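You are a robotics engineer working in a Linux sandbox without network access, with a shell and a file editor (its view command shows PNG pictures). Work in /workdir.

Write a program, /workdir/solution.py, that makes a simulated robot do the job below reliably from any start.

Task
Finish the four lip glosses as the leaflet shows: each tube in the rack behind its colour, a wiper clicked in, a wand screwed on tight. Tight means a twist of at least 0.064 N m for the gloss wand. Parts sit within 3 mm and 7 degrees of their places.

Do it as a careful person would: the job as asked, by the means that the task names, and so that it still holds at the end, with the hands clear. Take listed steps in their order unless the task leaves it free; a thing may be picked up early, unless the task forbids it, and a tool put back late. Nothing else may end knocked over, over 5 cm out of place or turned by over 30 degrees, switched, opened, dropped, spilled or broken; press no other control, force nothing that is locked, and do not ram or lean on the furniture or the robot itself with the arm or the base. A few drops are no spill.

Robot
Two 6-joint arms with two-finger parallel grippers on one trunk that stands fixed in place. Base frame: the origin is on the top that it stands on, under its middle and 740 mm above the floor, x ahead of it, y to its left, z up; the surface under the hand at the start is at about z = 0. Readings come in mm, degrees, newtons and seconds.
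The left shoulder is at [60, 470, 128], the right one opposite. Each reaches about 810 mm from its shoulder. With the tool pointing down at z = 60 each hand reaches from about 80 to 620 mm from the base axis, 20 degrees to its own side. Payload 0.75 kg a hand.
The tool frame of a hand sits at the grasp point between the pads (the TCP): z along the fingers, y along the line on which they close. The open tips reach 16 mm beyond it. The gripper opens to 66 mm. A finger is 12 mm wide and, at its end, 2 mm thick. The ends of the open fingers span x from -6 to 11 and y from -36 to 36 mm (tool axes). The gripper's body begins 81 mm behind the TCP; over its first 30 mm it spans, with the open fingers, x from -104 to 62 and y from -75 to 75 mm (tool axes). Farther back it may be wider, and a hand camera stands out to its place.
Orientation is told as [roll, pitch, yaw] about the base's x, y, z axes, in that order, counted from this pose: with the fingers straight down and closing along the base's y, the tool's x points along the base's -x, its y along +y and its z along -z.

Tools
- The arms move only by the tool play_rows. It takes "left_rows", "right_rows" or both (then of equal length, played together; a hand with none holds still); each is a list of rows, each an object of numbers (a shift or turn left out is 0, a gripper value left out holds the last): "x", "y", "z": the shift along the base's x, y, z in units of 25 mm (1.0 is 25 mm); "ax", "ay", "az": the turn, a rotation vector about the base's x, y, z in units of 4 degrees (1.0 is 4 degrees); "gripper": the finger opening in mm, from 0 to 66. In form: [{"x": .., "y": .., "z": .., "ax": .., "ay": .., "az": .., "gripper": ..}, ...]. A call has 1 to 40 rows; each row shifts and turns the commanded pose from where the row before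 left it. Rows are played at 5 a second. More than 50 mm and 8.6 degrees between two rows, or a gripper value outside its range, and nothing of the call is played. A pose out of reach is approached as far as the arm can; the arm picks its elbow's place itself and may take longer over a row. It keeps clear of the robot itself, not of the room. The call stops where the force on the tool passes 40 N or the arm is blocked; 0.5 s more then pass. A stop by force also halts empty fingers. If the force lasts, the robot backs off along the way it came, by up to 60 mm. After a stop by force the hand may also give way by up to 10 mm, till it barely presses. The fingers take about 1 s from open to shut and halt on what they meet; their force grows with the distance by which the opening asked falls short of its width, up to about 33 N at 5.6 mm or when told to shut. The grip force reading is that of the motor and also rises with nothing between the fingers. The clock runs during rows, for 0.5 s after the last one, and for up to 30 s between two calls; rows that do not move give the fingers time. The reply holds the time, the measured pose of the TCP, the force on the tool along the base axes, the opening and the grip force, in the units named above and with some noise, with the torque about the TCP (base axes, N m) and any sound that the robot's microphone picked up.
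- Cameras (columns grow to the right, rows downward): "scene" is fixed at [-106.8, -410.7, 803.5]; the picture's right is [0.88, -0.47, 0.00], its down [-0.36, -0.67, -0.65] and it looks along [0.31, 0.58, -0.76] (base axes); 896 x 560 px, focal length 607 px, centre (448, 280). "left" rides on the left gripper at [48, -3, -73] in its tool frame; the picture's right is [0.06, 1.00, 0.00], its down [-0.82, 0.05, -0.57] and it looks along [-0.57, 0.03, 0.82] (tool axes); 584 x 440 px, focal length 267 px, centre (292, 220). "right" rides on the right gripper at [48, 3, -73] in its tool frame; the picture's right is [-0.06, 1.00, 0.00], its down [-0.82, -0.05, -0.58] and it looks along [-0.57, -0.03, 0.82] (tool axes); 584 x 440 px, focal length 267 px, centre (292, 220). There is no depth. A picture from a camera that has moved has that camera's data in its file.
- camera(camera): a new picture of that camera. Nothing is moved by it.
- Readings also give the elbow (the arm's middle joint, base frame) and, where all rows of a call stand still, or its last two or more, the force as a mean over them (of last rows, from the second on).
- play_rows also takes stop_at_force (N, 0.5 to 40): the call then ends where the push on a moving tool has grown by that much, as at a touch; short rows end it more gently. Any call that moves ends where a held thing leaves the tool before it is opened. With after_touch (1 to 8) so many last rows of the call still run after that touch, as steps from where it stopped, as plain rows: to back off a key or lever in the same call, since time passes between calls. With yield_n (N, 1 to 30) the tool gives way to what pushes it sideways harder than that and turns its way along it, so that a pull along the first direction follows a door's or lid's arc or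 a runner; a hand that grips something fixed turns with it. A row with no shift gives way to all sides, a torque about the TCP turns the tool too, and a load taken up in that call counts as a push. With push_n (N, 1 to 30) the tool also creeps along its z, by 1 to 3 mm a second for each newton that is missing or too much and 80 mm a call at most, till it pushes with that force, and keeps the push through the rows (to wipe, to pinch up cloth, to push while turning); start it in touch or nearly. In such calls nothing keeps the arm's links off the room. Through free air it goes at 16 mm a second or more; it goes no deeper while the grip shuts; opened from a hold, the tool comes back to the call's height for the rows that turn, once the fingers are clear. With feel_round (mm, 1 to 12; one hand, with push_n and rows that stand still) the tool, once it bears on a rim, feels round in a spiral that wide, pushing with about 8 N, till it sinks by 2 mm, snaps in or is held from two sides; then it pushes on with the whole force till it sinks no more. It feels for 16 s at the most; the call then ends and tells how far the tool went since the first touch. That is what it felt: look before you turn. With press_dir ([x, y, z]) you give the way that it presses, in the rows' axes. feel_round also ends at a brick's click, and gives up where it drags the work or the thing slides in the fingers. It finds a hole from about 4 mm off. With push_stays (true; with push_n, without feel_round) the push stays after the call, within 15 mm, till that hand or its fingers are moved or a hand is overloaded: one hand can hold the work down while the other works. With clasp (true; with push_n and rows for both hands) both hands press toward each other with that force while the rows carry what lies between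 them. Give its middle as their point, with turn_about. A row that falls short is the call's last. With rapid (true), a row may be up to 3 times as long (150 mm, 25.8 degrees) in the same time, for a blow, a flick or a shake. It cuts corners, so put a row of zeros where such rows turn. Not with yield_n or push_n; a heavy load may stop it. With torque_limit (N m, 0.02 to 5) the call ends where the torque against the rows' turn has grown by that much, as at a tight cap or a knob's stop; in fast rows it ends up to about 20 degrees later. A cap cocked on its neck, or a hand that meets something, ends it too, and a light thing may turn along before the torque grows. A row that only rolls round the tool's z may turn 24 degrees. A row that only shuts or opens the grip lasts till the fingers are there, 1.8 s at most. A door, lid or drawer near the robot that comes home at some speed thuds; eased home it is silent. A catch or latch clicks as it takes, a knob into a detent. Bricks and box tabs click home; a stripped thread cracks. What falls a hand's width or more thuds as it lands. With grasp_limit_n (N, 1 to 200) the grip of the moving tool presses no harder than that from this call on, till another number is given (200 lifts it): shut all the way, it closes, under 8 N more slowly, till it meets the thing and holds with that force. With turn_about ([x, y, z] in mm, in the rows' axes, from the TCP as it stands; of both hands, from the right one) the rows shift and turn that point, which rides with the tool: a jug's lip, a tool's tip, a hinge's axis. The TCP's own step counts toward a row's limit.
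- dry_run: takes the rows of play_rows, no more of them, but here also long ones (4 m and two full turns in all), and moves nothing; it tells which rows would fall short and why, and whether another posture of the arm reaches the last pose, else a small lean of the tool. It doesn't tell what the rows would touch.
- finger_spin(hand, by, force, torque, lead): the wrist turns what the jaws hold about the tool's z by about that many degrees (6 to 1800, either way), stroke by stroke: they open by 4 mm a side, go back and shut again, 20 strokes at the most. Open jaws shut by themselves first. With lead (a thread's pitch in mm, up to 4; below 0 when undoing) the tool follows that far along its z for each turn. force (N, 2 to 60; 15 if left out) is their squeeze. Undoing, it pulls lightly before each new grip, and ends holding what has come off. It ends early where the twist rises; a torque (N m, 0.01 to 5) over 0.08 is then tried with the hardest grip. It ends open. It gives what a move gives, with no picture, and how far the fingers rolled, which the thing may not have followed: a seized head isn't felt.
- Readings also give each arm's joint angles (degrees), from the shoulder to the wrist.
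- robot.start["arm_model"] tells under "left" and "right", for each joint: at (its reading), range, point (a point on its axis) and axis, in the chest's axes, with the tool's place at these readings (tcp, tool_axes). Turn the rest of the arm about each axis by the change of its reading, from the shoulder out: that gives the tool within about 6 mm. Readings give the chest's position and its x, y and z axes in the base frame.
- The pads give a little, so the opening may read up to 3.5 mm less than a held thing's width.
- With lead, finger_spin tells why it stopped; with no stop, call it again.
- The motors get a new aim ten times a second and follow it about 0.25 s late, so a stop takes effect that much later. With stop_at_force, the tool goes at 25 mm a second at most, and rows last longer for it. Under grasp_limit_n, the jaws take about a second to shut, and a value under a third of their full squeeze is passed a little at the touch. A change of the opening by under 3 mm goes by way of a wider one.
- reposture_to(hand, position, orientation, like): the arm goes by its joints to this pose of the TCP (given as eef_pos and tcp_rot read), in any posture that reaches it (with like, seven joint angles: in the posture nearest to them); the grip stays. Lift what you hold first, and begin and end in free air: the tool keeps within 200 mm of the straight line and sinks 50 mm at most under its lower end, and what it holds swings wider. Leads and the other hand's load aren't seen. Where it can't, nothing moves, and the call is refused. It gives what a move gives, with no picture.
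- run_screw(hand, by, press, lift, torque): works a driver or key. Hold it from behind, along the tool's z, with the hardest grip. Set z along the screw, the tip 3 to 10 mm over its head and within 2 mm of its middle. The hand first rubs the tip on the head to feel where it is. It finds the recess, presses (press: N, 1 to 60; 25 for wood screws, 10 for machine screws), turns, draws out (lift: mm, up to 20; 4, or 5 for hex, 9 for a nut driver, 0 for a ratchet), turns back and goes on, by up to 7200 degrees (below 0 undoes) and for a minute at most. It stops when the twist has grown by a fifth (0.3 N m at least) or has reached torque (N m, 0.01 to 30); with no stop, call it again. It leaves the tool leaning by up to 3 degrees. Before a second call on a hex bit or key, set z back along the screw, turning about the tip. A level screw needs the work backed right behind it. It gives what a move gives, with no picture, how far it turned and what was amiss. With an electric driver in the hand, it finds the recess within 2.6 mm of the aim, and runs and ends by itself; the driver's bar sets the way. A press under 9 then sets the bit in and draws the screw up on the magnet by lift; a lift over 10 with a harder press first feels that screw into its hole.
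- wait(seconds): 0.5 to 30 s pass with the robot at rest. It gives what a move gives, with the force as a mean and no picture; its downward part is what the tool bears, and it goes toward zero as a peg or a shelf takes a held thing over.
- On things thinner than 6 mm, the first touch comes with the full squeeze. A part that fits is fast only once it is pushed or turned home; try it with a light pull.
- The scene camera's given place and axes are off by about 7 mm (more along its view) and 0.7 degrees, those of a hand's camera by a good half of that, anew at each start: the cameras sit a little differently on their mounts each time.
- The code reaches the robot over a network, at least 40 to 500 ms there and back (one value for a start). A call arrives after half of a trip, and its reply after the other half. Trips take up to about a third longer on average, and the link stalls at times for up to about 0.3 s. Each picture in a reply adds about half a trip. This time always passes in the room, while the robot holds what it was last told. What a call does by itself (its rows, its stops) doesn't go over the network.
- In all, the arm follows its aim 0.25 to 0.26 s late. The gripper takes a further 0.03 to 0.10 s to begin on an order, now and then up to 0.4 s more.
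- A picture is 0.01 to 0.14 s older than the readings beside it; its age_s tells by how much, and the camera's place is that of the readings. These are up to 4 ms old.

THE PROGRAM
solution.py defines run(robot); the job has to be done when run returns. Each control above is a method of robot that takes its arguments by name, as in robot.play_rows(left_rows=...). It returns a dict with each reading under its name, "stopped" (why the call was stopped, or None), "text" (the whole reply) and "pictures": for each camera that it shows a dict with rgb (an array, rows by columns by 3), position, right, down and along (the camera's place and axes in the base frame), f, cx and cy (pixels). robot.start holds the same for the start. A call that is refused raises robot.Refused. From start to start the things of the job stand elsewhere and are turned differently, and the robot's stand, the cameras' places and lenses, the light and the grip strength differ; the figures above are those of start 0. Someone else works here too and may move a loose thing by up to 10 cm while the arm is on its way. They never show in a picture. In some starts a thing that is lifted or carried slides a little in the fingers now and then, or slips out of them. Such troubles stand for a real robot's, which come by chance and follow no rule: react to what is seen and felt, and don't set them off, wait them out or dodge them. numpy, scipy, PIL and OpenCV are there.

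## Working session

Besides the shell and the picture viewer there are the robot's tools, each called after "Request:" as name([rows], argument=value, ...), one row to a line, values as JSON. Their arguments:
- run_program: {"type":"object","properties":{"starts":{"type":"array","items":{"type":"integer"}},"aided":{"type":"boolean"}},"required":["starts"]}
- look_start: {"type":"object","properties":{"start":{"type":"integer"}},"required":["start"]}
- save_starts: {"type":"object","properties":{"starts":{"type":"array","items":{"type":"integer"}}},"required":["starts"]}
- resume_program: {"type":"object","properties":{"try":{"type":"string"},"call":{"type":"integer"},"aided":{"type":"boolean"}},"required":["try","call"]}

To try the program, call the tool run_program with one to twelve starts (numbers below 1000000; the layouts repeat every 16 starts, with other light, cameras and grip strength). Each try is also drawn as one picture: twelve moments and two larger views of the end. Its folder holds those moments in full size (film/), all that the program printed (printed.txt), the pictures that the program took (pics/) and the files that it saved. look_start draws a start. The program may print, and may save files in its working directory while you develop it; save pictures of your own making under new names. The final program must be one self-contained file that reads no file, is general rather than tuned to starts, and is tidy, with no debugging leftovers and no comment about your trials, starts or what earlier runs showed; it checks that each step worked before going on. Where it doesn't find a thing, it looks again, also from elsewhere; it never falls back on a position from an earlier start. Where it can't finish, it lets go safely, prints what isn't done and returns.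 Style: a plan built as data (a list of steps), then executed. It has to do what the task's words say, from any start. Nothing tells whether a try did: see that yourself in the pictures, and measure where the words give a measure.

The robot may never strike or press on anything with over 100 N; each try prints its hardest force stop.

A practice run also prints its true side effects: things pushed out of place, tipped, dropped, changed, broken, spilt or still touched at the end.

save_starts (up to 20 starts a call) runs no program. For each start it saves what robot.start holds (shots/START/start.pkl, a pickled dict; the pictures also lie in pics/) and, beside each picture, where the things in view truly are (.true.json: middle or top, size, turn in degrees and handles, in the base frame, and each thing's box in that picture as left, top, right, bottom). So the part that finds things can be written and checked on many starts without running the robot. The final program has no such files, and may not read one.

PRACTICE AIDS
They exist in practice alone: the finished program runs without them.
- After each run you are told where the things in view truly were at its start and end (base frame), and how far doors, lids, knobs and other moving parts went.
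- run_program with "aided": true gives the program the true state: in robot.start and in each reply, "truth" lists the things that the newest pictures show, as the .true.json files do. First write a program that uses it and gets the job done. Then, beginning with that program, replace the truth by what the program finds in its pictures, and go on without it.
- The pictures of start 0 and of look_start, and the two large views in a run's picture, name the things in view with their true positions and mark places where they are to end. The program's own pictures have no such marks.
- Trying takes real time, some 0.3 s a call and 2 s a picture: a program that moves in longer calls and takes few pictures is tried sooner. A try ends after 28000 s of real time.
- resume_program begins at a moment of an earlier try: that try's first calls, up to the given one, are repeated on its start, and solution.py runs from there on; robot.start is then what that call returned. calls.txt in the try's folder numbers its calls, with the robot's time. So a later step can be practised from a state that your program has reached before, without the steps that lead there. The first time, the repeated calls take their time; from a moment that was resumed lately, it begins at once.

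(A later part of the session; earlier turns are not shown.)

```bash
cd /workdir/dev; cat ../src/50_find.py ../src/60_room.py
```

```text
# ---------------------------------------------------------------- finding things

CELL = 4.0
GRID = box(np.arange(20, 620, CELL), np.arange(-600, 600, CELL), (0,)).reshape(150, 300, 3)


def dot_colour(view, middle):
    """The name of the colour that a picture shows round a point, or None."""
    rgb = np.median(view.sample(view.pixels(middle + DOT / 2)), 0)
    gaps = norm(np.array(list(COLOURS.values())) - rgb / (rgb.max() + 1e-6))
    return list(COLOURS)[gaps.argmin()] if gaps.min() < 0.3 and share(vivid, rgb) > 0.085 else None


def find_dots(view):
    """The coloured dots that a picture shows on the level of the rack's top: colour and pixel of each."""
    image, dots = share(vivid, cv2.GaussianBlur(view.rgb, (0, 0), 0.8)), []
    masks = [(image > level).astype(np.uint8) for level in (0.22, 0.14, 0.09)]      # bright light bleaches them
    contours = [each for mask in masks for each in cv2.findContours(mask, cv2.RETR_LIST, cv2.CHAIN_APPROX_NONE)[0]]
    for contour in contours:
        pixels = contour[:, 0].astype(float)
        if len(pixels) < 14 or any(norm(pixel - pixels.mean(0)) < 8 for _, pixel in dots):
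            continue
        points = view.hit(pixels, RACK_TOP)
        radii = norm(points - points.mean(0))
        if not 5.5 < radii.mean() < 11 or radii.std() > 0.16 * radii.mean():
            continue
        if norm(points.mean(0)) > WORK_RADIUS or view.shows(pixels, 1).mean() < 0.85:
            continue
        pose, score = fit([view], [(DOT, any_colour)], Pose(points.mean(0)), [2, 2, 15, 0, 0, 0], (3, 2))
        if score > 0.55 and dot_colour(view, pose.place):
            dots.append((dot_colour(view, pose.place), view.pixels(pose.place)))
    return dots


def lay_flat(model, points):
    """The pose on the table that takes the model's points to these, and the worst gap that is left."""
    a, b = ((each - each.mean(0))[:, :2] @ [1, 1j] for each in (model, points))
    axes = about_z(np.degrees(np.angle(np.vdot(a, b))))
    pose = Pose(at_height(points.mean(0) - axes @ model.mean(0), 0), axes)
    return pose, norm(pose.outer(model) - points).max()


def find_rack(view, order=None):
    """The rack's pose, its colours in order, and the dots that it was found by. None if it is not seen.

    Until the order is known, all four dots must show, and the pockets' side is told by the rack's body.
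    """
    dots = find_dots(view)
    for count in (4, 3, 2) if order else (4,):
        best = None
        for chosen in itertools.combinations(dots, count):
            names, pixels = [name for name, _ in chosen], np.array([pixel for _, pixel in chosen])
            if len(set(names)) < count:
                continue
            points = view.hit(pixels, RACK_TOP)
            along = np.argsort(norm(points - points[norm(points - points[0]).argmax()]))
            for colours in [order] if order else [[names[i] for i in way] for way in (along, along[::-1])]:
                model = DOTS[[colours.index(name) for name in names]]
                pose, gap = lay_flat(model, points)
                body = view.pixels(pose.outer(box(np.linspace(-100, 100, 21), (-28, 0, 26), (RACK_TOP,))))
                bare = share(green, view.sample(body))[view.shows(body)] > 0.05
                if gap < 3 + 0.07 * np.ptp(model[:, 0]) and len(bare) and bare.mean() < 0.4:
                    if best is None or bare.mean() + gap / 50 < best[0]:
                        best = bare.mean() + gap / 50, pose, colours, model, pixels
        if best:
            return best[1:]
    return None


def marks(view, kind):
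    """How much each pixel looks like a thing of this kind."""
    rgb = view.rgb
    if kind is WIPER:
        rims = cv2.morphologyEx(rgb.min(-1), cv2.MORPH_TOPHAT, np.ones((9, 9)))
        return np.clip((rims - 20) / 20, 0, 2.5)
    if kind is TUBE:
        return np.clip(share(vivid, rgb) * 12 - 2, 0, 1)
    if kind is WAND:
        return np.clip(share(copper, rgb) * 12 - 1.6, 0, 1)
    if kind is LEAFLET:
        return 1.0 * (light(rgb) > 115) * (np.abs(share(green, rgb)) < 0.045) - (share(green, rgb) > 0.06)
    return np.clip(share(not_green, rgb) / 0.06, -1, 1)


def level_maps(views, kind, levels, known=(), ground=None):
    """How much each cell of the grid looks like a thing of this kind, at each level, by all pictures.

    What the known blocks cover in a picture is left out, and so is all that lies off the ground's cells.
    """
    total, count = 0.0, 0.7
    for view in views:
        free = np.pad(1 - view.hidden[7:-7, 7:-7], 7).astype(np.float32)
        for middle, half, _ in known:
            free *= 1 - view.silhouette(middle.outer(box(*np.outer(half + 1.5, [-1, 1]))))
        if ground is not None:
            pixels = np.indices(free.shape[::-1]).T
            free *= view.sample((view.hit(pixels, 0) - GRID[0, 0])[..., 1::-1] / CELL, ground)
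        image = cv2.GaussianBlur(np.dstack([marks(view, kind).astype(np.float32) * free, free]), (0, 0), 3)
        steep = unit(GRID - view.camera.place)[..., 2] < -0.5
        seen = view.sample(np.array([view.pixels(GRID + [0, 0, z]) for z in levels]), image)
        total, count = total + steep * seen[..., 0], count + steep * seen[..., 1]
    return total / count


def find_patch(evidence, half, headings):
    """The pose of the rectangle whose rim best parts the evidence from its lack, and how well it does."""
    around = box(*[np.arange(-60, 61) * CELL] * 2, (0,)).reshape(121, 121, 3)
    best = (None, -np.inf)
    for angle in headings:
        beyond = (np.abs(around @ about_z(angle))[..., :2] - half).max(-1)
        kernel = np.clip(-beyond / CELL, -1, 1) * (np.abs(beyond) < 24)
        agreement = cv2.filter2D(evidence, -1, kernel / np.abs(kernel).sum(), borderType=cv2.BORDER_CONSTANT)
        if agreement.max() > best[1]:
            best = Pose(GRID.reshape(-1, 3)[agreement.argmax()], about_z(angle)), agreement.max()
    return best


def find_leaflet(views):
    """The leaflet's pose: the middle of its foot, with x pointing the way that it leans."""
    pose, score = find_patch(level_maps(views, LEAFLET, [2])[0], (40, 210), np.arange(-30, 31, 1.5))
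    if score < 0.3:
        raise Trouble("the leaflet is not in the pictures")
    return pose @ Pose([-40, 0, 0])


def find_trays(views):
    """The poses of the two trays, but for quarter turns."""
    evidence, poses = level_maps(views, TUBE_TRAY, [5])[0], []
    for _ in range(2):
        pose, score = find_patch(evidence, (120, 120), range(0, 90, 3))
        if score < 0.45:
            raise Trouble("a tray is not in the pictures")
        evidence[np.abs(pose.inner(GRID)).max(-1) < 120] = -0.5
        poses.append(fit(best_views(views, pose.place), TRAY_SHAPE, pose, [6, 6, 0, 0, 0, 3], (8, 5, 3))[0])
    return poses


def find_bare_spots(views):
    """Points round which the mat is bare."""
    evidence = cv2.blur(level_maps(views, TUBE_TRAY, [0])[0], (21, 21))
    return GRID[::10, ::10][evidence[::10, ::10] < -0.5]


def best_views(views, point, screens=None):
    """The pictures that show a point largest. Those in which the screens hide it serve only for lack of others."""
    points = point + ring(8, 0)
    framed = [view for view in views if view.shows(view.pixels(points), 5).mean() > 0.8]
    plain = [view for view in framed if screens and screens.hide(view.camera.place, points).mean() < 0.6]
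    return sorted(plain or framed, key=lambda view: norm(view.camera.place - point))[:5]


def find_blobs(views, kind, known):
    """Points over the mat or a tray at which many pictures show something like this kind of part."""
    ground = cv2.medianBlur((np.abs(level_maps(views, TUBE_TRAY, [3])[0]) > 0.5).astype(np.uint8), 3)
    ground = cv2.morphologyEx(ground, cv2.MORPH_CLOSE, np.ones((21, 21)))
    levels = np.arange(8, 98, 6) if kind is not WIPER else np.r_[7:38:5, 57:73:5]
    votes = level_maps(views, kind, levels, known, ground) * ground
    points = GRID + np.multiply.outer(levels, UP)[:, None, None]
    points, votes = points[votes > 0.2], votes[votes > 0.2]
    free = (Solids(known).distance(points) > 1) & (norm(points) < WORK_RADIUS)
    points, votes, found = points[free], votes[free], []
    while len(points) and len(found) < 6:
        gaps = norm(points - points[votes.argmax()])
        found.append(np.average(points[gaps < 16], 0, np.maximum(votes[gaps < 16] - 0.8 * votes.max(), 0)))
        points, votes = points[gaps > 24], votes[gaps > 24]
    return found


def tint_agrees(views, part):
    """How well the colours within a part's outline suit its kind, from 0 to 1. The part keeps them."""
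    rgb = part.tints = np.vstack([view.sample(view.pixels(part.pose.outer(part.kind.core))) for view in views])
    if part.kind is WIPER:
        suits = np.abs(share(green, rgb)) < 0.045
    else:
        suits = (share(vivid if part.kind is TUBE else copper, rgb) > 0.14) | (rgb.min(-1) > 190)
    return min(1, 1.6 * suits.mean())


def tube_hue(tube):
    strengths = share(vivid, tube.tints)
    r, g, b = np.median(tube.tints[strengths >= np.percentile(strengths, 60)], 0)
    return np.degrees(np.arctan2(0.87 * (g - b), r - (g + b) / 2))


def near_guesses(pose, slack):
    return [pose.shifted(shift) for shift in box(*[(-slack, 0, slack)] * 2, (0,))]


def match(views, kind, guesses, spread, screens, reaches=(8, 5, 3, 2)):
    """Fit a part from each of some guesses. Gives the best, and how well its edges agree."""
    if not views:
        return Thing(kind, guesses[0]), 0.0
    pose, score = max((fit(views, kind.shape, guess, spread, reaches, screens) for guess in guesses), key=by_score)
    return Thing(kind, pose), score


def recognise(views, kind, guess, spread, screens, reaches):
    """Fit a part that may not be there at all: its colour has to agree as well."""
    part, score = match(views, kind, [guess], spread, screens, reaches)
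    return part, score and score * tint_agrees(views, part)


def match_slot(views, kind, pose, screens):
    return recognise(best_views(views, pose.place), kind, pose, [2.5, 2.5, 1, 0, 0, 0], screens, (6, 4, 2))


def tilted_axes(tilt, step=30):
    return [about_z(angle) @ turn([0, tilt, 0]) for angle in range(0, 360, step)]


def match_stray(views, kind, heart, screens, floors):
    """Fit a part of which only the place is known, standing or lying any way, as long as something bears it."""
    views = best_views(views, heart, screens)
    attitudes = tilted_axes(min(kind.lying)) + tilted_axes(48, 45) + tilted_axes(132, 45)
    attitudes += [about_z(angle) @ end for angle in ((0, 30, 60) if kind is TUBE else (0,))
                  for end in (np.eye(3), FINGERS_DOWN)]
    spread = [4, 4, 4, 12, 12, 12 if kind is TUBE else 0]

    def attempt(guess, count, reaches):
        part, score = recognise(views[:count], kind, guess, spread, screens, reaches)
        if kind is TUBE:      # only its neck tells one end from the other
            score *= 0.6 + 0.8 * fit(views[:count], NECK, part.pose, [1, 1, 1, 0, 0, 0], (3, 2), screens)[1]
        gaps, radii = part.gaps(screens), part.balls()[:, 3]
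        floating, sunk = gaps.min() - 3, -min(*gaps[radii == radii[0]], *part.gaps(floors)) - 2.5
        score /= 1 + (max(floating, 0) / 8) ** 2 + (max(sunk, 0) / 5) ** 2
        return part, score * (0.85 if part.pose.axis[2] < -0.5 else 1)

    def roughly(point):
        """The likeliest poses of a part whose heart is about there."""
        guesses = [Pose(point + kind.heart * axes[:, 2], axes) for axes in attitudes]
        return [part.pose for part, _ in sorted((attempt(guess, 4, (7, 4)) for guess in guesses), key=by_score)[-5:]]

    def shaken(part):
        """Poses round a fit, which may have caught on the wrong edges: slid, swung, or found anew."""
        middle = Pose(part.heart())
        slides = [np.eye(3)[i] * size * step for i, size in enumerate((kind.width, kind.width, kind.length / 2))
                  for step in (-0.36, -0.17, 0.17, 0.36)]
        return ([part.pose @ Pose(slide) for slide in slides] + roughly(middle.place)
                + [middle.spun(angle) @ middle.inverse() @ part.pose for angle in (-10, -4, 4, 10, 180)])

    guesses, best = roughly(heart), (None, -1)
    while (found := max((attempt(guess, 5, (5, 3, 2)) for guess in guesses), key=by_score))[1] > best[1] + 0.01:
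        best, guesses = found, shaken(found[0]) if found[1] > 0.1 else [found[0].pose]
    best[0].pose = best[0].pose.shifted(UP * max(0, -best[0].gaps(floors).min()))
    return best
# ---------------------------------------------------------------- room for the hands

CLEAR = 112.0      # between jobs, a hand and its load stay above this height
TABLE = block((-400, 1200), (-900, 900), (-100, 0))
TRUNK = [rod(28, (0, 600)), rod(55, (0, 50))]
TRUNK += [rod(radius, (0, top), 60, y) for radius, top in ((110, 25), (65, 110)) for y in (-470, 470)]
HAND_BODY = [((-45, 20), (-72, 72), (-78, -50)), ((-100, 58), (-71, 71), (-136, -85)),
             ((30, 68), (-20, 20), (-96, -66))]
SWERVES = [(30, 0, 0), (60, 30, 0), (20, 0, 50), (30, 80, 0), (40, 50, 90), (110, 80, 0), (60, 160, 0),
           (110, -40, 0), (90, 120, 120)]      # upward, toward the shoulder, away from the trunk


def hand_balls(width, load=None):
    """Balls (x, y, z, radius) in the tool's axes that cover the hand and its load."""
    balls = [load.balls()] if load else []
    for back, side in itertools.product((0, 4, 8, 13, 19, 26, 34, 43, 54, 66), (1, -1)):
        corners = finger(width, side, back)[4:]
        points = np.vstack([corners, (corners[0::2] + corners[1::2]) / 2])
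        balls.append(np.c_[points, np.full(6, 0.3 + 0.04 * back)])
    for spans in HAND_BODY:
        points = box(*(np.linspace(low, high, int((high - low) / 26) + 2) for low, high in spans))
        points = points[np.any((points == np.min(spans, 1)) | (points == np.max(spans, 1)), 1)]
        balls.append(np.c_[points, np.full(len(points), 8)])
    return np.vstack(balls)


def clearance(arm, q, balls, solids):
    """How far the hand and the forearm stay from the solids, for each of a stack of postures."""
    place, axes = arm.tool_at(q, arm.errors)
    points = place[..., None, :] + balls[:, :3] @ np.swapaxes(axes, -1, -2)
    elbow, _, wrist, flange = np.moveaxis(arm.chain.forward(q)[2][..., 2:, :], -2, 0)
    limb = np.stack([(wrist + flange) / 2] + [wrist + part * (elbow - wrist) for part in (0, 0.2, 0.4)], -2)
    gaps = np.minimum((solids.distance(points) - balls[:, 3]).min(-1), solids.distance(limb).min(-1) - 45)
    return np.nan_to_num(gaps, nan=-np.inf)


def strain(arm, q):
    """How awkward each posture is: twisted, stretched or near a joint's end. Infinite if it is out of range."""
    margins = np.nan_to_num(np.minimum(q - arm.chain.limits[:, 0], arm.chain.limits[:, 1] - q)).clip(0)
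    cost = np.abs(q[..., 3]) / 70 + np.abs(q[..., 5]) / 300 + 3 * np.exp(-margins / 7).sum(-1)
    return np.where(arm.chain.allows(q), cost + 8 * np.exp((STRETCHED - q[..., 2]) / 16), np.inf)


def raised(pose, balls, height=CLEAR):
    """The tool's pose straight above this one at which all of the balls clear the height."""
    return pose.shifted(UP * max(0, height - (pose.outer(balls[:, :3])[:, 2] - balls[:, 3]).min()))


def rise(arm, least=0.0, step=30.0):
    """Take a hand straight up until it and its load are clear, as far as the arm reaches."""
    goal = raised(arm.pose().shifted(UP * least), hand_balls(arm.width, arm.load))
    path = arm.line(arm.q, goal, step)
    path = path[path[:, 2] > STRETCHED - 2]
    if len(path) and goal.place[2] > arm.pose().place[2] + 8:
        arm.follow(path)


def way_across(arm, end, balls, solids):
    """A path to a posture that keeps the balls off the solids: the plain one, or else one that bends aside."""
    middle = (arm.q + end) / 2
    inward, outward = (unit(way * [1, 1, 0]) for way in (arm.shoulder - arm.pose(middle).place, arm.pose(end).place))
    shifts = [UP * up + inward * back + outward * out for up, back, out in SWERVES]
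    routes = [[arm.joints_for(arm.pose(q).shifted(shift)) for q in postures]
              for postures in ([middle], [arm.q, end]) for shift in shifts]
    rated = []
    for vias in [[]] + [vias for vias in routes if arm.chain.allows(np.array(vias)).all()]:
        path = np.vstack([arm.sweep(a, b) for a, b in zip([arm.q, *vias], [*vias, end])])
        gaps = clearance(arm, path, balls, solids)
        rated.append((path, gaps.min() - min(14, gaps[0] - 2, gaps[-1] - 2)))
        if rated[-1][1] >= 0:
            break
    path, spare = max(rated, key=by_score)
    if spare < -8:
        raise NoWay(f"the {arm.name} hand has no free way to {arm.pose(end).place.round()}")
    return path


def glide(arm, goal, point, step):
    """Work a point of the tool toward its goal in straight steps, each of which makes up for the last."""
    for left in range(int(norm(arm.miss(goal, point)[:3]) / step), -1, -1):
        way = goal.place - arm.pose().place
        arm.go(goal.shifted(-UP * way[2] * left / (left + 1)), step / 2)
    arm.settle(goal, point)


def in_sight(arm, tools, points, width, solids):
    """What share of the points the camera has in plain sight, from each of a stack of tool poses."""
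    mount = arm.mount()
    local = (points - tools.place[:, None]) @ tools.axes
    seen, rays = mount.inner(local), local - mount.place
    shown = np.all(np.abs(seen[..., :2]) < seen[..., 2:] * [1.0, 0.75], -1)
    at_tips = mount.place + rays * (16 - mount.place[2]) / np.maximum(rays[..., 2:], 1)
    shown &= (at_tips[..., 0] > 11) | (np.abs(at_tips[..., 1]) < width / 2 - 2)
    if arm.load:
        shown &= ~Solids(arm.load.blocks()).hide(mount.place, local)
    eyes = tools.place + tools.axes @ mount.place
    return (shown & ~solids.hide(eyes[:, None], points + 0 * eyes[:, None])).mean(-1)


def poses_around(arm, point, height):
    """Tool poses on a level from which the camera looks at a point, from all sides."""
    poses = []
    for facing, lean in itertools.product(range(0, 360, 30), (-20, -5, 10, 25)):
        axes = hand_axes(facing, lean)
        eye, ray = axes @ arm.mount().place, axes @ turn([0, -12, 0]) @ UP
        poses.append(Pose(point + ray * (height + eye[2] - point[2]) / ray[2] - eye, axes))
    return poses


def poses_beside(pose, step):
    """Tool poses that are shifted by some steps from this one, on the level."""
    across, steps = about_z(heading(pose.axes[:, 1])), np.arange(-3, 4) * step
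    return [pose.shifted(across @ shift) for shift in box(steps, steps, (0,))]


def waypoints(shifts, step):
    """Points along the way through some shifts, no farther apart than the step."""
    legs = [np.linspace(a, b, int(norm(b - a) / step) + 2)[1:] for a, b in zip(shifts, shifts[1:])]
    return np.vstack([shifts[0], *legs])


def ways_to(part, solids):
    """The ways in to a part, and out with it from under what lies over it: the cost and the shifts of each pair."""
    balls = part.balls()

    def rated(shifts):
        path = waypoints(shifts + [shifts[-1] + 76 * UP], 2.5)
        gaps = (solids.distance(balls[:, :3] + path[:, None]) - balls[:, 3]).min(-1)
        scrape, tightness = max(min(gaps[0], 0) - gaps.min(), 0), max(7 - gaps[-24:].min(), 0)
        return 12 * scrape + tightness + norm(shifts[-1]) / 30, shifts

    ways = [rated([0 * UP])]
    if ways[0][0] > 1 and abs(part.pose.axis[2]) < 0.85:
        for angle in heading(part.pose.axis) + np.arange(0, 360, 45):
            draws = [[0 * UP, 9 * UP, about_z(angle) @ [draw, 0, 9]] for draw in range(12, 90, 12)]
            ways.append(min(map(rated, draws), key=by_cost))
    least = min(map(by_cost, ways))
    ways = [(cost - least, shifts) for cost, shifts in sorted(ways, key=by_cost) if cost < least + 6]
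    return ([(cost, (shifts[:1], shifts)) for cost, shifts in ways if len(shifts) > 1]
            + [(cost, (shifts,)) for cost, shifts in ways])


def hold_of(kind, lean, depth, roll=0):
    """A part's pose in the tool's axes when the fingers take it at this lean to its axis, so far below its top."""
    axes = hand_axes(0, lean) @ about_z(roll)
    return Pose(-depth * UP - axes @ kind.pad, axes).inverse()


def girth(kind, hold):
    """How thick a part is between the pads: a wand that lies awkwardly is taken by its stem."""
    return STEM if kind is WAND and hold.inner(kind.pad)[2] < -42 else kind.width


def spans(width, load):
    """Whether fingers that are shut to this width can have the load between them."""
    return girth(load.kind, load.pose) - 6 < width < load.kind.width + 2.5


def crowding(gaps):
    """The cost of leaving no more than these gaps. A graze is dear, and more than that is ruled out."""
    return np.select([gaps > 0, gaps > -2.5], [18 / (np.abs(gaps) + 1.5), 12 + 8 * gaps * (gaps - 1)], np.inf)


def brushes(part, tool, balls, shifts):
    """Whether a hand that comes to the part along these shifts runs into it."""
    gaps = (Solids(part.blocks()).distance(tool.outer(balls[:, :3]) + shifts[:, None]) - balls[:, 3]).min(-1)
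    return gaps.min() < min(gaps[0], 3) - 1


def best_spin(arm, part, hold, ways, opening, solids):
    """Of the ways to turn a grasp round a part's axis, the cost and the spin of the best.

    The open hand must be free along the shifts of its way in and of its way out, and from their ends straight up.
    """
    tools = {spin: part.pose.spun(spin) @ hold.inverse() for spin in part.kind.spins}
    tools, best = {spin: tool for spin, tool in tools.items() if tool.axis[2] < -0.2}, (np.inf, None)
    if not tools:
        return best
    balls, carried = hand_balls(opening), hand_balls(opening, Thing(part.kind, hold))
    ways = [waypoints(shifts + [shifts[-1] + 41 * UP], 7) for shifts in ways]
    shifts = np.vstack(ways)
    poses = [[*map(tool.shifted, shifts), raised(tool.shifted(shifts[-1]), carried)] for tool in tools.values()]
    q = arm.joints_for(stack(sum(poses, []))).reshape(len(poses), -1, 6)
    costs = strain(arm, q)
    costs = (costs[:, 0] + costs.max(1)) / 2 + np.where(np.ptp(q, axis=1).max(1) < 70, 0, np.inf)
    costs += bool(arm.load) * np.nan_to_num(np.abs(q[:, 0, 5] - arm.q[5])) / 300      # no swinging round for little
    bounds = costs + crowding(clearance(arm, q[:, 0], balls, solids))
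    for i in np.argsort(bounds):
        if bounds[i] < best[0] and not brushes(part, poses[i][0], balls, ways[0]):
            cost = costs[i] + crowding(clearance(arm, q[i], balls, solids).min())
            best = min(best, (cost, list(tools)[i]), key=by_cost)
    return best
```

```bash
cd /workdir/dev; cat ../src/70_bench.py
```

```text
# ---------------------------------------------------------------- the bench

PARK = (240, 440, 280)
SURVEY = [(260, 370, -90), (340, 320, -90), (360, 170, 45), (300, 170, 90), (250, 60, 0), (280, 120, -90),
          (260, 270, 0), (180, 270, -90)]      # the left hand's x, y and facing; the right one mirrors them
SHIFTS = (0, 0, 20, -20, 10, -10)      # for each attempt at a step: how far from those places the cameras survey


class Bench:
    """What stands where, as the hands' cameras have seen it, and how the hands get about."""

    def __init__(self, robot):
        self.arms = [Arm(robot, "left"), Arm(robot, "right")]
        self.calibration = Calibration(self.arms)
        self.parked = set()
        self.known = False      # whether what follows can be trusted
        self.order = None       # the colours of the rack's dots
        self.fixtures = {}      # by kind: rack, trays, leaflet
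        self.loose = []         # parts that are still to be used
        self.mounted = {}       # by kind and colour: parts in the rack
        self.bare = None        # free spots of the mat
        self.fumbles = collections.Counter()      # by arm and hold: how often that grasp has failed
        self.presses = collections.Counter()      # by colour: how often its wiper was pressed home
        self.turned = collections.Counter()       # by colour: how far its wand has been screwed

    def parts(self):
        return [*self.loose, *self.mounted.values()]

    def blocks(self, *without):
        things = [*self.fixtures.values(), *self.parts()]
        return [each for thing in things if thing not in without for each in thing.blocks()]

    def solids(self, *without):
        return Solids([TABLE, *TRUNK, *self.blocks(*without)])

    def slots(self, kind):
        tray, slots = SLOTS[kind]
        return [self.fixtures[tray].pose @ Pose(slot) for slot in slots]

    def seat(self, kind, colour):
        """A part as it will stand in the rack: a tube in its pocket, a wiper or a wand on that tube."""
        pocket = POCKETS[self.order.index(colour)]
        return Thing(kind, self.fixtures[RACK].pose @ Pose(at_height(pocket, kind.top)), colour)

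    def seats(self, kind):
        """The poses in the rack that wait for such a part: it is the next to go into their column."""
        below = list(SLOTS).index(kind)
        return [self.seat(kind, colour).pose for colour in COLOURS if len(self.column(colour)) == below]

    def column(self, colour):
        return [part for part in self.mounted.values() if part.colour == colour]

    def dots(self):
        return self.fixtures[RACK].pose.outer(DOTS)

    def rack_moved(self, before):
        return norm(self.dots() - before.outer(DOTS)).max() > 12

    def set_rack(self, pose):
        rack = self.fixtures.setdefault(RACK, Thing(RACK, pose))
        for part in self.mounted.values():
            part.pose = pose @ rack.pose.inverse() @ part.pose
        rack.pose = pose

    # ------------------------------------------------------------ getting about

    def travel(self, arm, goal, width=None):
        """Take a hand to the goal, with the other one parked."""
        for other in self.arms:
            if other is not arm:
                self.park(other)
        self.parked.discard(arm)
        self.move(arm, goal, None if arm.load else width)

    def park(self, arm):
        if arm not in self.parked:
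            self.move(arm, Pose(np.multiply(PARK, [1, arm.side, 1]), hand_axes(0)), OPEN)
            self.parked.add(arm)

    def move(self, arm, goal, width):
        """Go straight to a goal that is near and free to reach; else up, across and down."""
        balls, solids = hand_balls(max(arm.width, width or 0), arm.load), self.solids()
        path = arm.line(arm.q, goal, 20)
        short = len(path) < 12 and arm.chain.allows(path).all() and np.abs(path - arm.q).max() < 70
        if not short or clearance(arm, path, balls, solids).min() < 8:
            rise(arm)
            heights = np.linspace(raised(goal, balls).place[2] - goal.place[2], 0, 9)
            above = arm.joints_for(stack([goal.shifted(UP * height) for height in heights]))
            above = above[above[:, 2] > STRETCHED - 2]
            if not len(above):
                raise NoWay(f"the {arm.name} arm does not reach {goal.place.round()}")
            path = way_across(arm, above[0], balls, solids)
            if heights[0] > 1:
                path = np.vstack([path, above[0], above[0], arm.line(above[0], goal, 20)])
        arm.follow(path, width)

    def vantage(self, arm, poses, points, width, bias, without=(), earlier=()):
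        """Of these tool poses, the free one that shows the points best and is least like the earlier views."""
        tools = stack(poses)
        q = arm.joints_for(tools)
        costs = strain(arm, q) / 2 + bias + 8 * (1 - in_sight(arm, tools, points, width, self.solids(*without)))
        rays = unit(tools.place + tools.axes @ arm.mount().place - points.mean(0))
        for view in earlier:
            apart = norm(rays - unit(view.camera.place - points.mean(0)))
            costs += np.nan_to_num(4 * np.exp(-apart / 0.35) + 2 * np.exp(-np.abs(q[:, 5] - view.q[5]) / 50))
        balls, solids = hand_balls(width, arm.load), self.solids()
        order = np.argsort(costs)[:np.isfinite(costs).sum()]
        return next((poses[i] for i in order if clearance(arm, q[i], balls, solids) > 8), None)

    def look_round(self, arm, points, count, height=CLEAR + 22):
        """Pictures of some points from different sides."""
        views, poses = [], poses_around(arm, points.mean(0), height)
        if LEAFLET not in self.fixtures:
            poses = [pose for pose in poses if pose.place[0] < 400]
        while poses and len(views) < count:
            detour = np.nan_to_num(np.abs(arm.joints_for(stack(poses)) - arm.q).max(1)) / 200
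            best = self.vantage(arm, poses, points, OPEN, detour, earlier=views)
            if not best:
                break
            poses.remove(best)
            with contextlib.suppress(NoWay):
                self.travel(arm, best, OPEN)
                views.append(arm.look())
        return views

    def look_from_near(self, arm, pose, points, step, without=()):
        """A picture of some points, from the tool's pose or from as little beside it as shows them."""
        poses, width = poses_beside(pose, step), arm.width if arm.load else OPEN
        best = self.vantage(arm, poses, points, width, norm(stack(poses).place - pose.place) / 60, without)
        if not best:
            raise Trouble(f"the {arm.name} camera has no free view of {points.mean(0).round()}")
        self.travel(arm, best, width)
        return arm.look()

    # ------------------------------------------------------------ finding everything

    def survey(self, attempt):
        """Look over the whole bench with both hands, and find all that the job still needs.

        Each attempt looks from other places. Half way through them, the calibration is begun anew.
        """
        shift, anew = SHIFTS[attempt], LEAFLET not in self.fixtures or attempt == len(SHIFTS) // 2
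        self.calibration = Calibration(self.arms) if anew else self.calibration
        self.calibration.touched()
        views = []
        for arm in self.arms:
            for x, y, facing in SURVEY:
                pose = Pose([x + shift, arm.side * (y + shift), 270], hand_axes(arm.side * facing, -25))
                self.travel(arm, pose, OPEN)
                views.append(arm.look())
            if anew:
                self.calibration.see_fingers(views[-len(SURVEY):])
        self.survey_rack(views, self.arms[::-1] if anew else [])
        self.survey_trays(views)
        self.fixtures[LEAFLET] = Thing(LEAFLET, find_leaflet(views))
        self.bare = find_bare_spots(views)
        doubted = [part for part in self.parts() if part.stray]
        self.loose, self.mounted = [], {key: part for key, part in self.mounted.items() if not part.stray}
        for kind in SLOTS:
            self.survey_slots(views, kind, doubted)
        for kind in (TUBE, WAND, WIPER):
            self.survey_strays(views, kind, doubted)
        self.name_colours()
        self.known = True

    def survey_rack(self, views, arms):
        """Find the rack and calibrate by its dots. These arms add pictures from close by for that."""
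        for view in views:
            view.aim()
        if not self.order:
            orders = [found[1] for found in map(find_rack, views) if found]
            if not orders:
                raise Trouble("no picture shows the rack with its four colours")
            self.order = max(orders, key=orders.count)
        if not sum(map(self.sight_rack, views)):
            raise Trouble("no picture shows the rack")
        for arm in arms:
            for view in self.look_round(arm, self.dots(), 4, height=190):
                self.sight_rack(view)
                views.append(view)

    def sight_rack(self, view):
        """Two dots alone may be a print on the leaflet: they count only where the rack has just been seen."""
        view.aim()
        pose, _, points, pixels = find_rack(view, self.order) or [None] * 4
        seen = bool(pose) and fit([view], RACK.shape, pose, [3, 3, 8, 1, 1, 1.5])[1] > 0.4
        if seen and len(points) == 2:
            seen = RACK in self.calibration.resting and norm(pose.place - self.fixtures[RACK].pose.place) < 70
        if seen:
            self.set_rack(self.calibration.see(view, RACK, pose, points, pixels))
        return seen

    def survey_trays(self, views):
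        """Find the trays, tell which is which and how each is turned, and calibrate by their rims."""
        def likeness(tray, pose):
            if tray in self.fixtures:
                return -norm(self.fixtures[tray].pose.change_to(pose))
            return sum(match_slot(views, kind, pose @ Pose(slot), None)[1] ** 2
                       for kind, (holder, slots) in SLOTS.items() if holder is tray for slot in slots)

        def best_turn(tray, pose):
            turns = [pose.spun(angle) for angle in range(0, 360, 90)]
            return max(((Thing(tray, each), likeness(tray, each)) for each in turns), key=by_score)

        for view in views:
            view.aim()
        pairs = [(best_turn(TUBE_TRAY, first), best_turn(WAND_TRAY, second))
                 for first, second in itertools.permutations(find_trays(views))]
        trays = [tray for tray, _ in max(pairs, key=lambda pair: sum(map(by_score, pair)))]
        for tray in trays:
            self.calibration.see_outline(views, tray, Solids(self.fixtures[RACK].blocks() + trays[1].blocks()[1:]))
        self.set_rack(self.calibration.pose_of(RACK))
        for tray in trays:
            self.fixtures[tray.kind] = Thing(tray.kind, self.calibration.pose_of(tray.kind))
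        for view in views:
            view.aim()

    def lacks(self, part, others=()):
        """Whether the job still needs such a part, and none is known at its place."""
        known = self.parts()
        if sum(each.kind is part.kind for each in known) == len(COLOURS):
            return False
        return all(norm(part.heart() - each.heart()) > 0.7 * min(part.kind.width, each.kind.width)
                   for each in [*known, *others])

    def survey_slots(self, views, kind, doubted):
        found = [match_slot(views, kind, slot, self.solids()) for slot in self.slots(kind)]
        for part, score in sorted(found, key=by_score, reverse=True):
            if score > kind.sure - 0.1 and self.lacks(part, doubted):
                self.loose.append(part)

    def survey_strays(self, views, kind, doubted):
        """Find the parts that are not plainly in their slots: where they were last, off the rack, then on it."""
        for part in doubted:
            if part.kind is kind and self.lacks(part):
                views += self.examine(kind, part.heart())
        tried = []
        for bearers in ([], [self.fixtures[RACK]]):
            if sum(part.kind is kind for part in self.parts()) < len(COLOURS):
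                found = [self.match_stray(views, kind, point) for point in self.blobs(views, kind, bearers)]
                found += [match_slot(views, kind, seat, self.solids()) for seat in self.seats(kind) if bearers]
                for part, score in sorted(found, key=by_score, reverse=True):
                    if score > 0.6 * kind.sure and self.lacks(part, tried):
                        tried.append(part)
                        views += self.examine(kind, part.heart())

    def blobs(self, views, kind, bearers=()):
        """Points that look like such a part and are none that is known: on the mat, the trays or the bearers."""
        trays = self.fixtures[TUBE_TRAY], self.fixtures[WAND_TRAY]
        return find_blobs(views, kind, TRUNK + self.blocks(*trays, *bearers) + trays[1].blocks()[1:])

    def match_stray(self, views, kind, point):
        rack = self.fixtures[RACK]
        firm = [TABLE, *TRUNK, *placed(RACK_WALLS, rack.pose)]
        floors = [self.fixtures[tray].blocks()[0] for tray in (TUBE_TRAY, WAND_TRAY)]
        return match_stray(views, kind, point, Solids(firm + self.blocks(rack)), Solids(firm + floors))

    def examine(self, kind, point):
        """Look from close by for a part that seems to be about this point, and enter it if so. Gives the pictures."""
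        views = []
        for _ in range(2):
            arm = min(self.arms, key=lambda each: norm(point - each.shoulder))
            views += self.look_round(arm, point + ring(kind.width / 2, 0)[::8], 3)
            part, score = self.best_match(views, kind, point)
            if score < 0.5 * kind.sure or norm(part.heart() - point) < 15:
                break
            point = part.heart()
        rival = self.match_stray(views, WAND, part.heart())[1] if kind is TUBE else 0
        if score > max(kind.sure, rival) and self.lacks(part):
            part.stray = True
            self.loose.append(part)
        return views

    def best_match(self, views, kind, point):
        found = [match_slot(views, kind, berth, self.solids())
                 for berth in self.slots(kind) + self.seats(kind) if norm(Thing(kind, berth).heart() - point) < 20]
        found = [(part, 1.1 * score) for part, score in found] + [self.match_stray(views, kind, point)]
        if views and max(map(by_score, found)) < kind.sure + 0.05:
            nearby = [blob for blob in self.blobs(views, kind, [self.fixtures[RACK]]) if norm(blob - point) < 50]
            found += [self.match_stray(views, kind, blob) for blob in nearby[:2]]
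        return max(found, key=by_score)

    def name_colours(self):
        tubes = [part for part in self.loose if part.kind is TUBE]
        hues = list(map(tube_hue, tubes))
        wanted = [colour for colour in COLOURS if (TUBE, colour) not in self.mounted]
        best = min(itertools.permutations(wanted, len(tubes)),
                   key=lambda colours: sum(wrap(hue - TUBE_HUES[colour]) ** 2 for hue, colour in zip(hues, colours)))
        for tube, colour in zip(tubes, best):
            tube.colour = colour
```

```bash
cd /workdir/dev; cat ../src/80_carry.py
```

```text
# ---------------------------------------------------------------- carrying a part to its seat

Grasp = collections.namedtuple("Grasp", "cost arm part hold spin ways opening")
EASY = 18.0        # the cost up to which a carry is made without looking for a better way
DETOUR = 12.0      # the cost of setting a part down and taking it anew
RETRIES = [(0, 0), (0, 0), (-1, 0), (1, 0), (-0.5, 0.9), (-0.5, -0.9), (0.5, 0.9), (0.5, -0.9), (-2, 0), (2, 0),
           (-1.5, 1), (-1.5, -1), (0, 1.8), (0, -1.8)]      # in a part's capture


def spin_at(arm, part, hold, solids):
    """The cost and the spin with which a held part is best lowered into this pose."""
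    return best_spin(arm, part, hold, [[0 * UP, part.kind.entry[-1] * UP]], part.kind.width + 10, solids)


def seat_holds(bench, seat):
    """The holds in which a part can be brought to the seat, each with its cost and its arm."""
    solids = bench.solids(*bench.column(seat.colour))
    holds = {lean: hold_of(seat.kind, lean, seat.kind.depths[0]) for lean in (0, 10, 20, 30, 40, 50, 55)}
    return [(lean / 10 + spin_at(arm, seat, hold, solids)[0], arm, hold)
            for lean, hold in holds.items() for arm in bench.arms]


def any_holds(bench, kind):
    """The holds in which a part can at least be lifted, each with its cost and its arm."""
    leans = [0] + [side * lean for lean in (25, 50, 65, 80, 90, 105, 120, 135) for side in (1, -1)]
    holds = [(2 * i, hold_of(kind, lean, depth)) for i, depth in enumerate(kind.depths) for lean in leans]
    holds += [(6, hold_of(kind, 75, 5, roll)) for roll in (90, -90) if kind is WIPER]      # by its two ends
    return [(cost, arm, hold) for cost, hold in holds for arm in bench.arms]


def manner(arm, hold):
    return arm, *hold.place.round(1)


def best_grasp(bench, parts, holds):
    """The easiest way to take one of the parts in one of the holds."""
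    best, plays = Grasp(np.inf, *[None] * 6), ((0, 11), (2.5, 6))
    for part in parts:
        solids = bench.solids(part)
        choices = itertools.product(ways_to(part, solids), sorted(holds, key=by_cost), plays)
        for (draw, ways), (onward, arm, hold), (narrow, play) in choices:
            least = draw + onward + narrow + 4 * bench.fumbles[manner(arm, hold)]
            if least < best.cost:
                opening = girth(part.kind, hold) + play
                cost, spin = best_spin(arm, part, hold, ways, opening, solids)
                best = min(best, Grasp(least + cost, arm, part, hold, spin, ways, opening), key=by_cost)
    return best


def refit(bench, view, part, slack):
    """Bring a part's place up to date from one picture. Its height and its tilt are known better than that."""
    level = np.abs(part.pose.axes[2]) < 0.7
    spread = [*np.where(level, slack, 0.6), *np.where(level | (not part.stray), 0, 3)]
    found, score = match([view], part.kind, near_guesses(part.pose, slack), spread, bench.solids(part))
    if part.kind is WIPER:
        score *= tint_agrees([view], found)      # a bare neck has much the same outline
    if score < part.kind.sure - 0.1 or norm(found.pose.place - part.pose.place) > 3 * slack:
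        part.stray = True
        raise Trouble(f"the {part.kind.name} is not where it was seen")
    part.pose = found.pose


def take(bench, grasp):
    """Find the part again, close the fingers on it and lift it clear."""
    _, arm, part, hold, spin, ways, opening = grasp
    kind, balls, shifts = part.kind, hand_balls(opening), ways[0]

    def tool(shift):
        return (part.pose.spun(spin) @ hold.inverse()).shifted(shift)

    above = raised(tool(shifts[-1]), hand_balls(OPEN))
    refit(bench, bench.look_from_near(arm, above, part.landmarks(), 15, [part]), part, 4)
    lowest = raised(tool(shifts[-1]), balls, part.balls()[:, 2:].sum(1).max() + 10)
    nears = [lowest.shifted(UP * height) for height in (0, 8, 16, 28, 44)]
    near = nears[np.minimum(clearance(arm, arm.joints_for(stack(nears)), balls, bench.solids()), 7).argmax()]
    bench.travel(arm, near, opening)
    refit(bench, arm.look(), part, 2)
    arm.settle(tool(shifts[-1] + UP * (near.place - tool(shifts[-1]).place)[2]), kind.pad, 1.5, 3, 2.5)
    bench.fumbles[manner(arm, hold)] += 1
    part.stray = True
    for shift in shifts[::-1]:
        glide(arm, tool(shift), kind.pad, 16)
    width, load = arm.grip(0, kind.squeeze), Thing(kind, hold, part.colour)
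    if not spans(width, load):
        arm.grip(opening)
        raise Trouble(f"the fingers shut to {width:.1f} mm, not on the {kind.name}")
    bench.fumbles[manner(arm, hold)] -= 1
    origin, arm.load = arm.pose(), load
    bench.loose.remove(part)
    for shift in ways[-1][1:]:
        arm.go(origin.shifted(shift), 8)
    rise(arm, step=12)


def check_load(view):
    """Measure how the part lies in the fingers: it may have slid along itself, or swung round the pads."""
    load, kind, fits = view.arm.load, view.arm.load.kind, []
    for angle, slide in itertools.product((-12, -6, 0, 6, 12), (0.06, 0.03, 0, -0.03, -0.07, -0.13, -0.2)):
        swing = Pose(kind.pad, turn([0, angle, 0])) @ Pose(kind.pad).inverse()
        guess = view.tool @ swing @ load.pose @ Pose(UP * kind.length * slide)
        pose, score = fit([view], kind.shape, guess, [2, 0.7, 2, 1, 4, 1.5 * (kind is TUBE)])
        hold = view.tool.inverse() @ pose
        aside = norm((hold.inner(kind.pad) - load.pose.inner(kind.pad))[:2])
        fits.append((hold, score, score - angle_between(hold.axis, load.pose.axis) / 200 - aside / 50))
    hold, score, _ = max(fits, key=by_score)
    if score < 0.2 or not spans(view.width, load):
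        raise Trouble(f"the {kind.name} is not in the fingers")
    load.pose = hold


def see_rack(bench, view):
    """The rack's pose as one picture has it, or None. The bench follows suit."""
    rack, load, found = bench.fixtures[RACK], view.arm.load, find_rack(view, bench.order)
    screens = Solids(bench.blocks(rack) + (placed(load.blocks(), view.tool) if load else []))
    guesses = [rack.pose] + ([found[0]] if found and norm(found[0].place - rack.pose.place) > 6 else [])
    for guess in guesses:
        pose, score = fit([view], RACK.shape, guess, [3, 3, 1.5, 0.3, 0.3, 1.5], (8, 5, 3, 2), screens)
        dots = pose.outer(DOTS)
        shown = view.shows(view.pixels(dots)) & ~screens.hide(view.camera.place, dots)
        right = np.array([dot_colour(view, dot) for dot in dots]) == bench.order
        if score > 0.55 and (right & shown).sum() > shown.sum() / 2:
            bench.set_rack(Pose(at_height(pose.place, 0), about_z(heading(pose.axes[:, 0]))))
            return pose
    return None


def seat_for_load(bench, arm, colour):
    """The pose that the held part is to have in the rack."""
    seat = bench.seat(arm.load.kind, colour)
    spin = spin_at(arm, seat, arm.load.pose, bench.solids(*bench.column(colour)))[1]
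    if spin is None:
        raise Trouble(f"the {colour} pocket is out of this grasp's reach")
    return seat.pose.spun(spin)


def find_seat(bench, arm, colour):
    """With the part held high, look for the rack, which may have been moved: ahead first, then to all sides."""
    misses = 0
    for _ in range(8):
        before, tool = bench.fixtures[RACK].pose, seat_for_load(bench, arm, colour) @ arm.load.pose.inverse()
        tool = Pose(tool.place, straightened(tool.axes, 20 if misses else 35))
        above = raised(tool, hand_balls(arm.width, arm.load), CLEAR + 30 * bool(misses))
        points = np.vstack(bench.dots() + DOT[::8, None]) + 70 * (misses > 1) * about_z(90 * misses)[0]
        view = bench.look_from_near(arm, above, points, 45)
        check_load(view)
        misses = 0 if see_rack(bench, view) else misses + 1
        if not misses and not bench.rack_moved(before):
            return
    raise Trouble("the rack is not where it was seen")


def see_seat(bench, arm, colour):
    """Look at the part and at the opening that takes it in one picture. Gives the part's pose there, or None."""
    seat, below, before = seat_for_load(bench, arm, colour), bench.column(colour)[-1:], bench.fixtures[RACK].pose
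    nearest = bench.dots()[norm(bench.dots() - seat.place).argsort()[:3]]
    points = below[0].pose.outer(ring(11, 0)[::4]) if below else np.vstack(nearest + DOT[::8, None])
    hover = seat.shifted(UP * (arm.load.kind.entry[-1] + (23 if below else 43))) @ arm.load.pose.inverse()
    view = bench.look_from_near(arm, hover, points, 22, below)
    check_load(view)
    rack = see_rack(bench, view)
    if bench.rack_moved(before) or not (rack or below):
        return None
    if rack:
        seat = rack @ before.inverse() @ seat
    for part in below:
        guesses = near_guesses(part.pose.shifted(UP * (rack.place[2] if rack else 0)), 2.5)
        screens = Solids(bench.blocks(part) + placed(arm.load.blocks(), view.tool))
        found, score = match([view], part.kind, guesses, [2, 2, 0.5, 1, 1, 0], screens, (5, 3, 2))
        if score < part.kind.sure - 0.05:
            return None
        seat = Pose(at_height(found.pose.place, seat.place[2]), seat.axes)
    return seat


def aim_at_seat(bench, arm, colour):
    for _ in range(3):
        seat = see_seat(bench, arm, colour)
        if seat:
            return seat
        find_seat(bench, arm, colour)
    raise Trouble(f"the {colour} seat does not show from close by")


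def let_in(bench, arm, seat):
    """Lower the load into its seat, step by step, until something holds it up. Tells whether it went in."""
    kind, snaps = arm.load.kind, arm.snaps
    mouth = seat.shifted(UP * (kind.entry[-1] - 1)) @ arm.load.pose.inverse()
    bench.travel(arm, mouth.shifted(UP * 13))
    glide(arm, mouth.shifted(UP * 3), arm.load.tip(), 5)
    for start, depth in zip((0, *kind.entry), kind.entry):
        goals = [mouth.shifted(-UP * each) for each in np.linspace(start, depth, 4)[1:]]
        arm.follow(arm.joints_for(stack(goals)), touching=True)
        reached = mouth.place[2] - arm.pose().place[2]
        if reached < depth - min(4, kind.entry[-1] / 3) or arm.snaps > snaps:
            break
    below_fingers = kind.length + arm.load.pose.inner(finger(arm.width, 1, 0))[:, 2].min()
    return reached > min(below_fingers, kind.entry[-1]) / 2 or arm.snaps > snaps


def put(bench, arm, aim, attempts=len(RETRIES)):
    """Let the load into the pose that `aim` finds for it. Where it jams, look again and try a little aside."""
    kind = arm.load.kind
    for attempt, (ahead, aside) in enumerate(RETRIES[:attempts]):
        if attempt:
            arm.go(arm.pose().shifted(UP * 25), 8)
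        if let_in(bench, arm, aim() @ Pose([ahead * kind.capture - kind.beyond, aside * kind.capture, 0])):
            return
    raise Trouble(f"the {kind.name} does not go into its place")


def release(arm):
    """Open the fingers and leave upward. Gives the part as it was let go."""
    part, arm.load = Thing(arm.load.kind, arm.pose() @ arm.load.pose, arm.load.colour), None
    arm.grip(part.kind.width + 10)
    rise(arm, 30, 14)
    return part


def rests(bench, kind, near):
    """Poses in which a part can be left near a point: on bare spots of the mat, or a wand in its stand."""
    spots = bench.bare[Solids(TRUNK + bench.blocks()).distance(bench.bare) > 55]
    spots = spots[norm(spots - near).argsort()[:16:2]]
    poses = [Pose(at_height(spot + axes[:, 2] * kind.length / 2, top), axes)
             for tilt, top in kind.lying.items() for spot in spots for axes in tilted_axes(tilt)]
    if kind is not WAND:
        return poses + [Pose(at_height(spot, kind.length)) for spot in spots]
    return poses + [slot for slot in bench.slots(kind)
                    if all(norm(part.pose.place - slot.place) > 30 for part in bench.loose)]


def at_rest(kind, pose):
    """The pose into which a part sinks that is let go in this one."""
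    tilt, top = min(kind.lying.items())
    lying = Pose(at_height(pose.place, top), about_z(heading(pose.axis)) @ turn([0, tilt, 0]))
    return lying if pose.axis[2] < 0 else pose


def set_down(bench, arm, holds):
    """Bring the load to rest where it is easiest to take it again in one of the holds."""
    kind, solids, best = arm.load.kind, bench.solids(), (np.inf, None)
    for pose in rests(bench, kind, (arm.pose().place + bench.fixtures[RACK].pose.place) / 2):
        cost, spin = spin_at(arm, Thing(kind, pose), arm.load.pose, solids)
        if cost < best[0]:
            again = best_grasp(bench, [Thing(kind, at_rest(kind, pose))], holds).cost
            best = min(best, (cost + min(again, 50), pose.spun(spin)), key=by_cost)
    if best[1] is None:
        raise Trouble(f"there is no place to set the {kind.name} down")

    def aim():
        bench.travel(arm, raised(best[1] @ arm.load.pose.inverse(), hand_balls(arm.width, arm.load)))
        check_load(arm.look())
        return best[1]

    put(bench, arm, aim, len(RETRIES) if best[1].place[2] > kind.length + 1 else 1)      # a hole may be missed


def let_go(bench, arm, holds):
    """Set the load down if it is still in the fingers. Either way, note where to look for it."""
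    kind = arm.load.kind
    try:
        if spans(arm.grip(0, kind.squeeze), arm.load):
            set_down(bench, arm, holds)
    finally:
        lost = not spans(arm.width, arm.load)
        part = release(arm)
        while lost and bench.solids().distance(part.heart()) > 8:
            part.pose = part.pose.shifted(-4 * UP)
        part.stray = True
        bench.loose.append(part)


def choose_grasp(bench, seat, holds):
    """The best way to take a part for the seat. Strays go first, while the rack has room.

    A part that lies too awkwardly is first moved to a better place.
    """
    def at_hand(strays_only):
        parts = [part for part in bench.loose if part.kind is seat.kind and part.colour in (None, seat.colour)]
        if not parts:
            raise Trouble(f"no {seat.kind.name} for the {seat.colour} gloss is in the pictures")
        return [part for part in parts if part.stray or not strays_only]

    for strays_only, bearable in ((True, EASY), (False, np.inf)):
        grasp = best_grasp(bench, at_hand(strays_only), holds)
        if grasp.cost > EASY:
            aside = best_grasp(bench, at_hand(strays_only), any_holds(bench, seat.kind))
            if aside.cost < min(bearable, grasp.cost - DETOUR - min(holds, key=by_cost)[0]):
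                with_part(bench, aside, holds, None)
                bench.examine(seat.kind, bench.loose.pop().heart())
                grasp = best_grasp(bench, at_hand(strays_only), holds)
        if grasp.cost <= EASY:
            break
    if grasp.part is None:
        raise Trouble(f"no hand can bring a {seat.kind.name} to the {seat.colour} pocket")
    return grasp


def with_part(bench, grasp, holds, colour):
    """Take a part and seat it in this colour's column. Without a colour, or after trouble, set it down."""
    arm = grasp.arm
    try:
        take(bench, grasp)
        if colour:
            find_seat(bench, arm, colour)
            put(bench, arm, lambda: aim_at_seat(bench, arm, colour))
            bench.mounted[grasp.part.kind, colour] = bench.seat(grasp.part.kind, colour)
            release(arm)
    finally:
        if arm.load:
            let_go(bench, arm, holds)


def mount(bench, kind, colour):
    """Bring a part of this kind to its seat in the column of this colour, and see that it stands there."""
    seat = bench.seat(kind, colour)
    for part in bench.loose:
        if part.kind is kind and norm(part.pose.place - seat.pose.place) < 6.5 and part.pose.axis[2] > 0.95:
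            bench.loose.remove(part)
            bench.mounted[kind, colour] = seat
            return
    holds = seat_holds(bench, seat)
    grasp = choose_grasp(bench, seat, holds)
    arm, snaps = grasp.arm, grasp.arm.snaps
    with_part(bench, grasp, holds, colour)
    part = bench.mounted[kind, colour]
    part.fast = kind is WIPER and arm.snaps > snaps
    view = bench.look_from_near(arm, arm.pose(), part.pose.outer(ring(9, 0)[::4]), 22, bench.column(colour))
    refit(bench, view, part, 2.5)
    part.pose = bench.seat(kind, colour).pose
```

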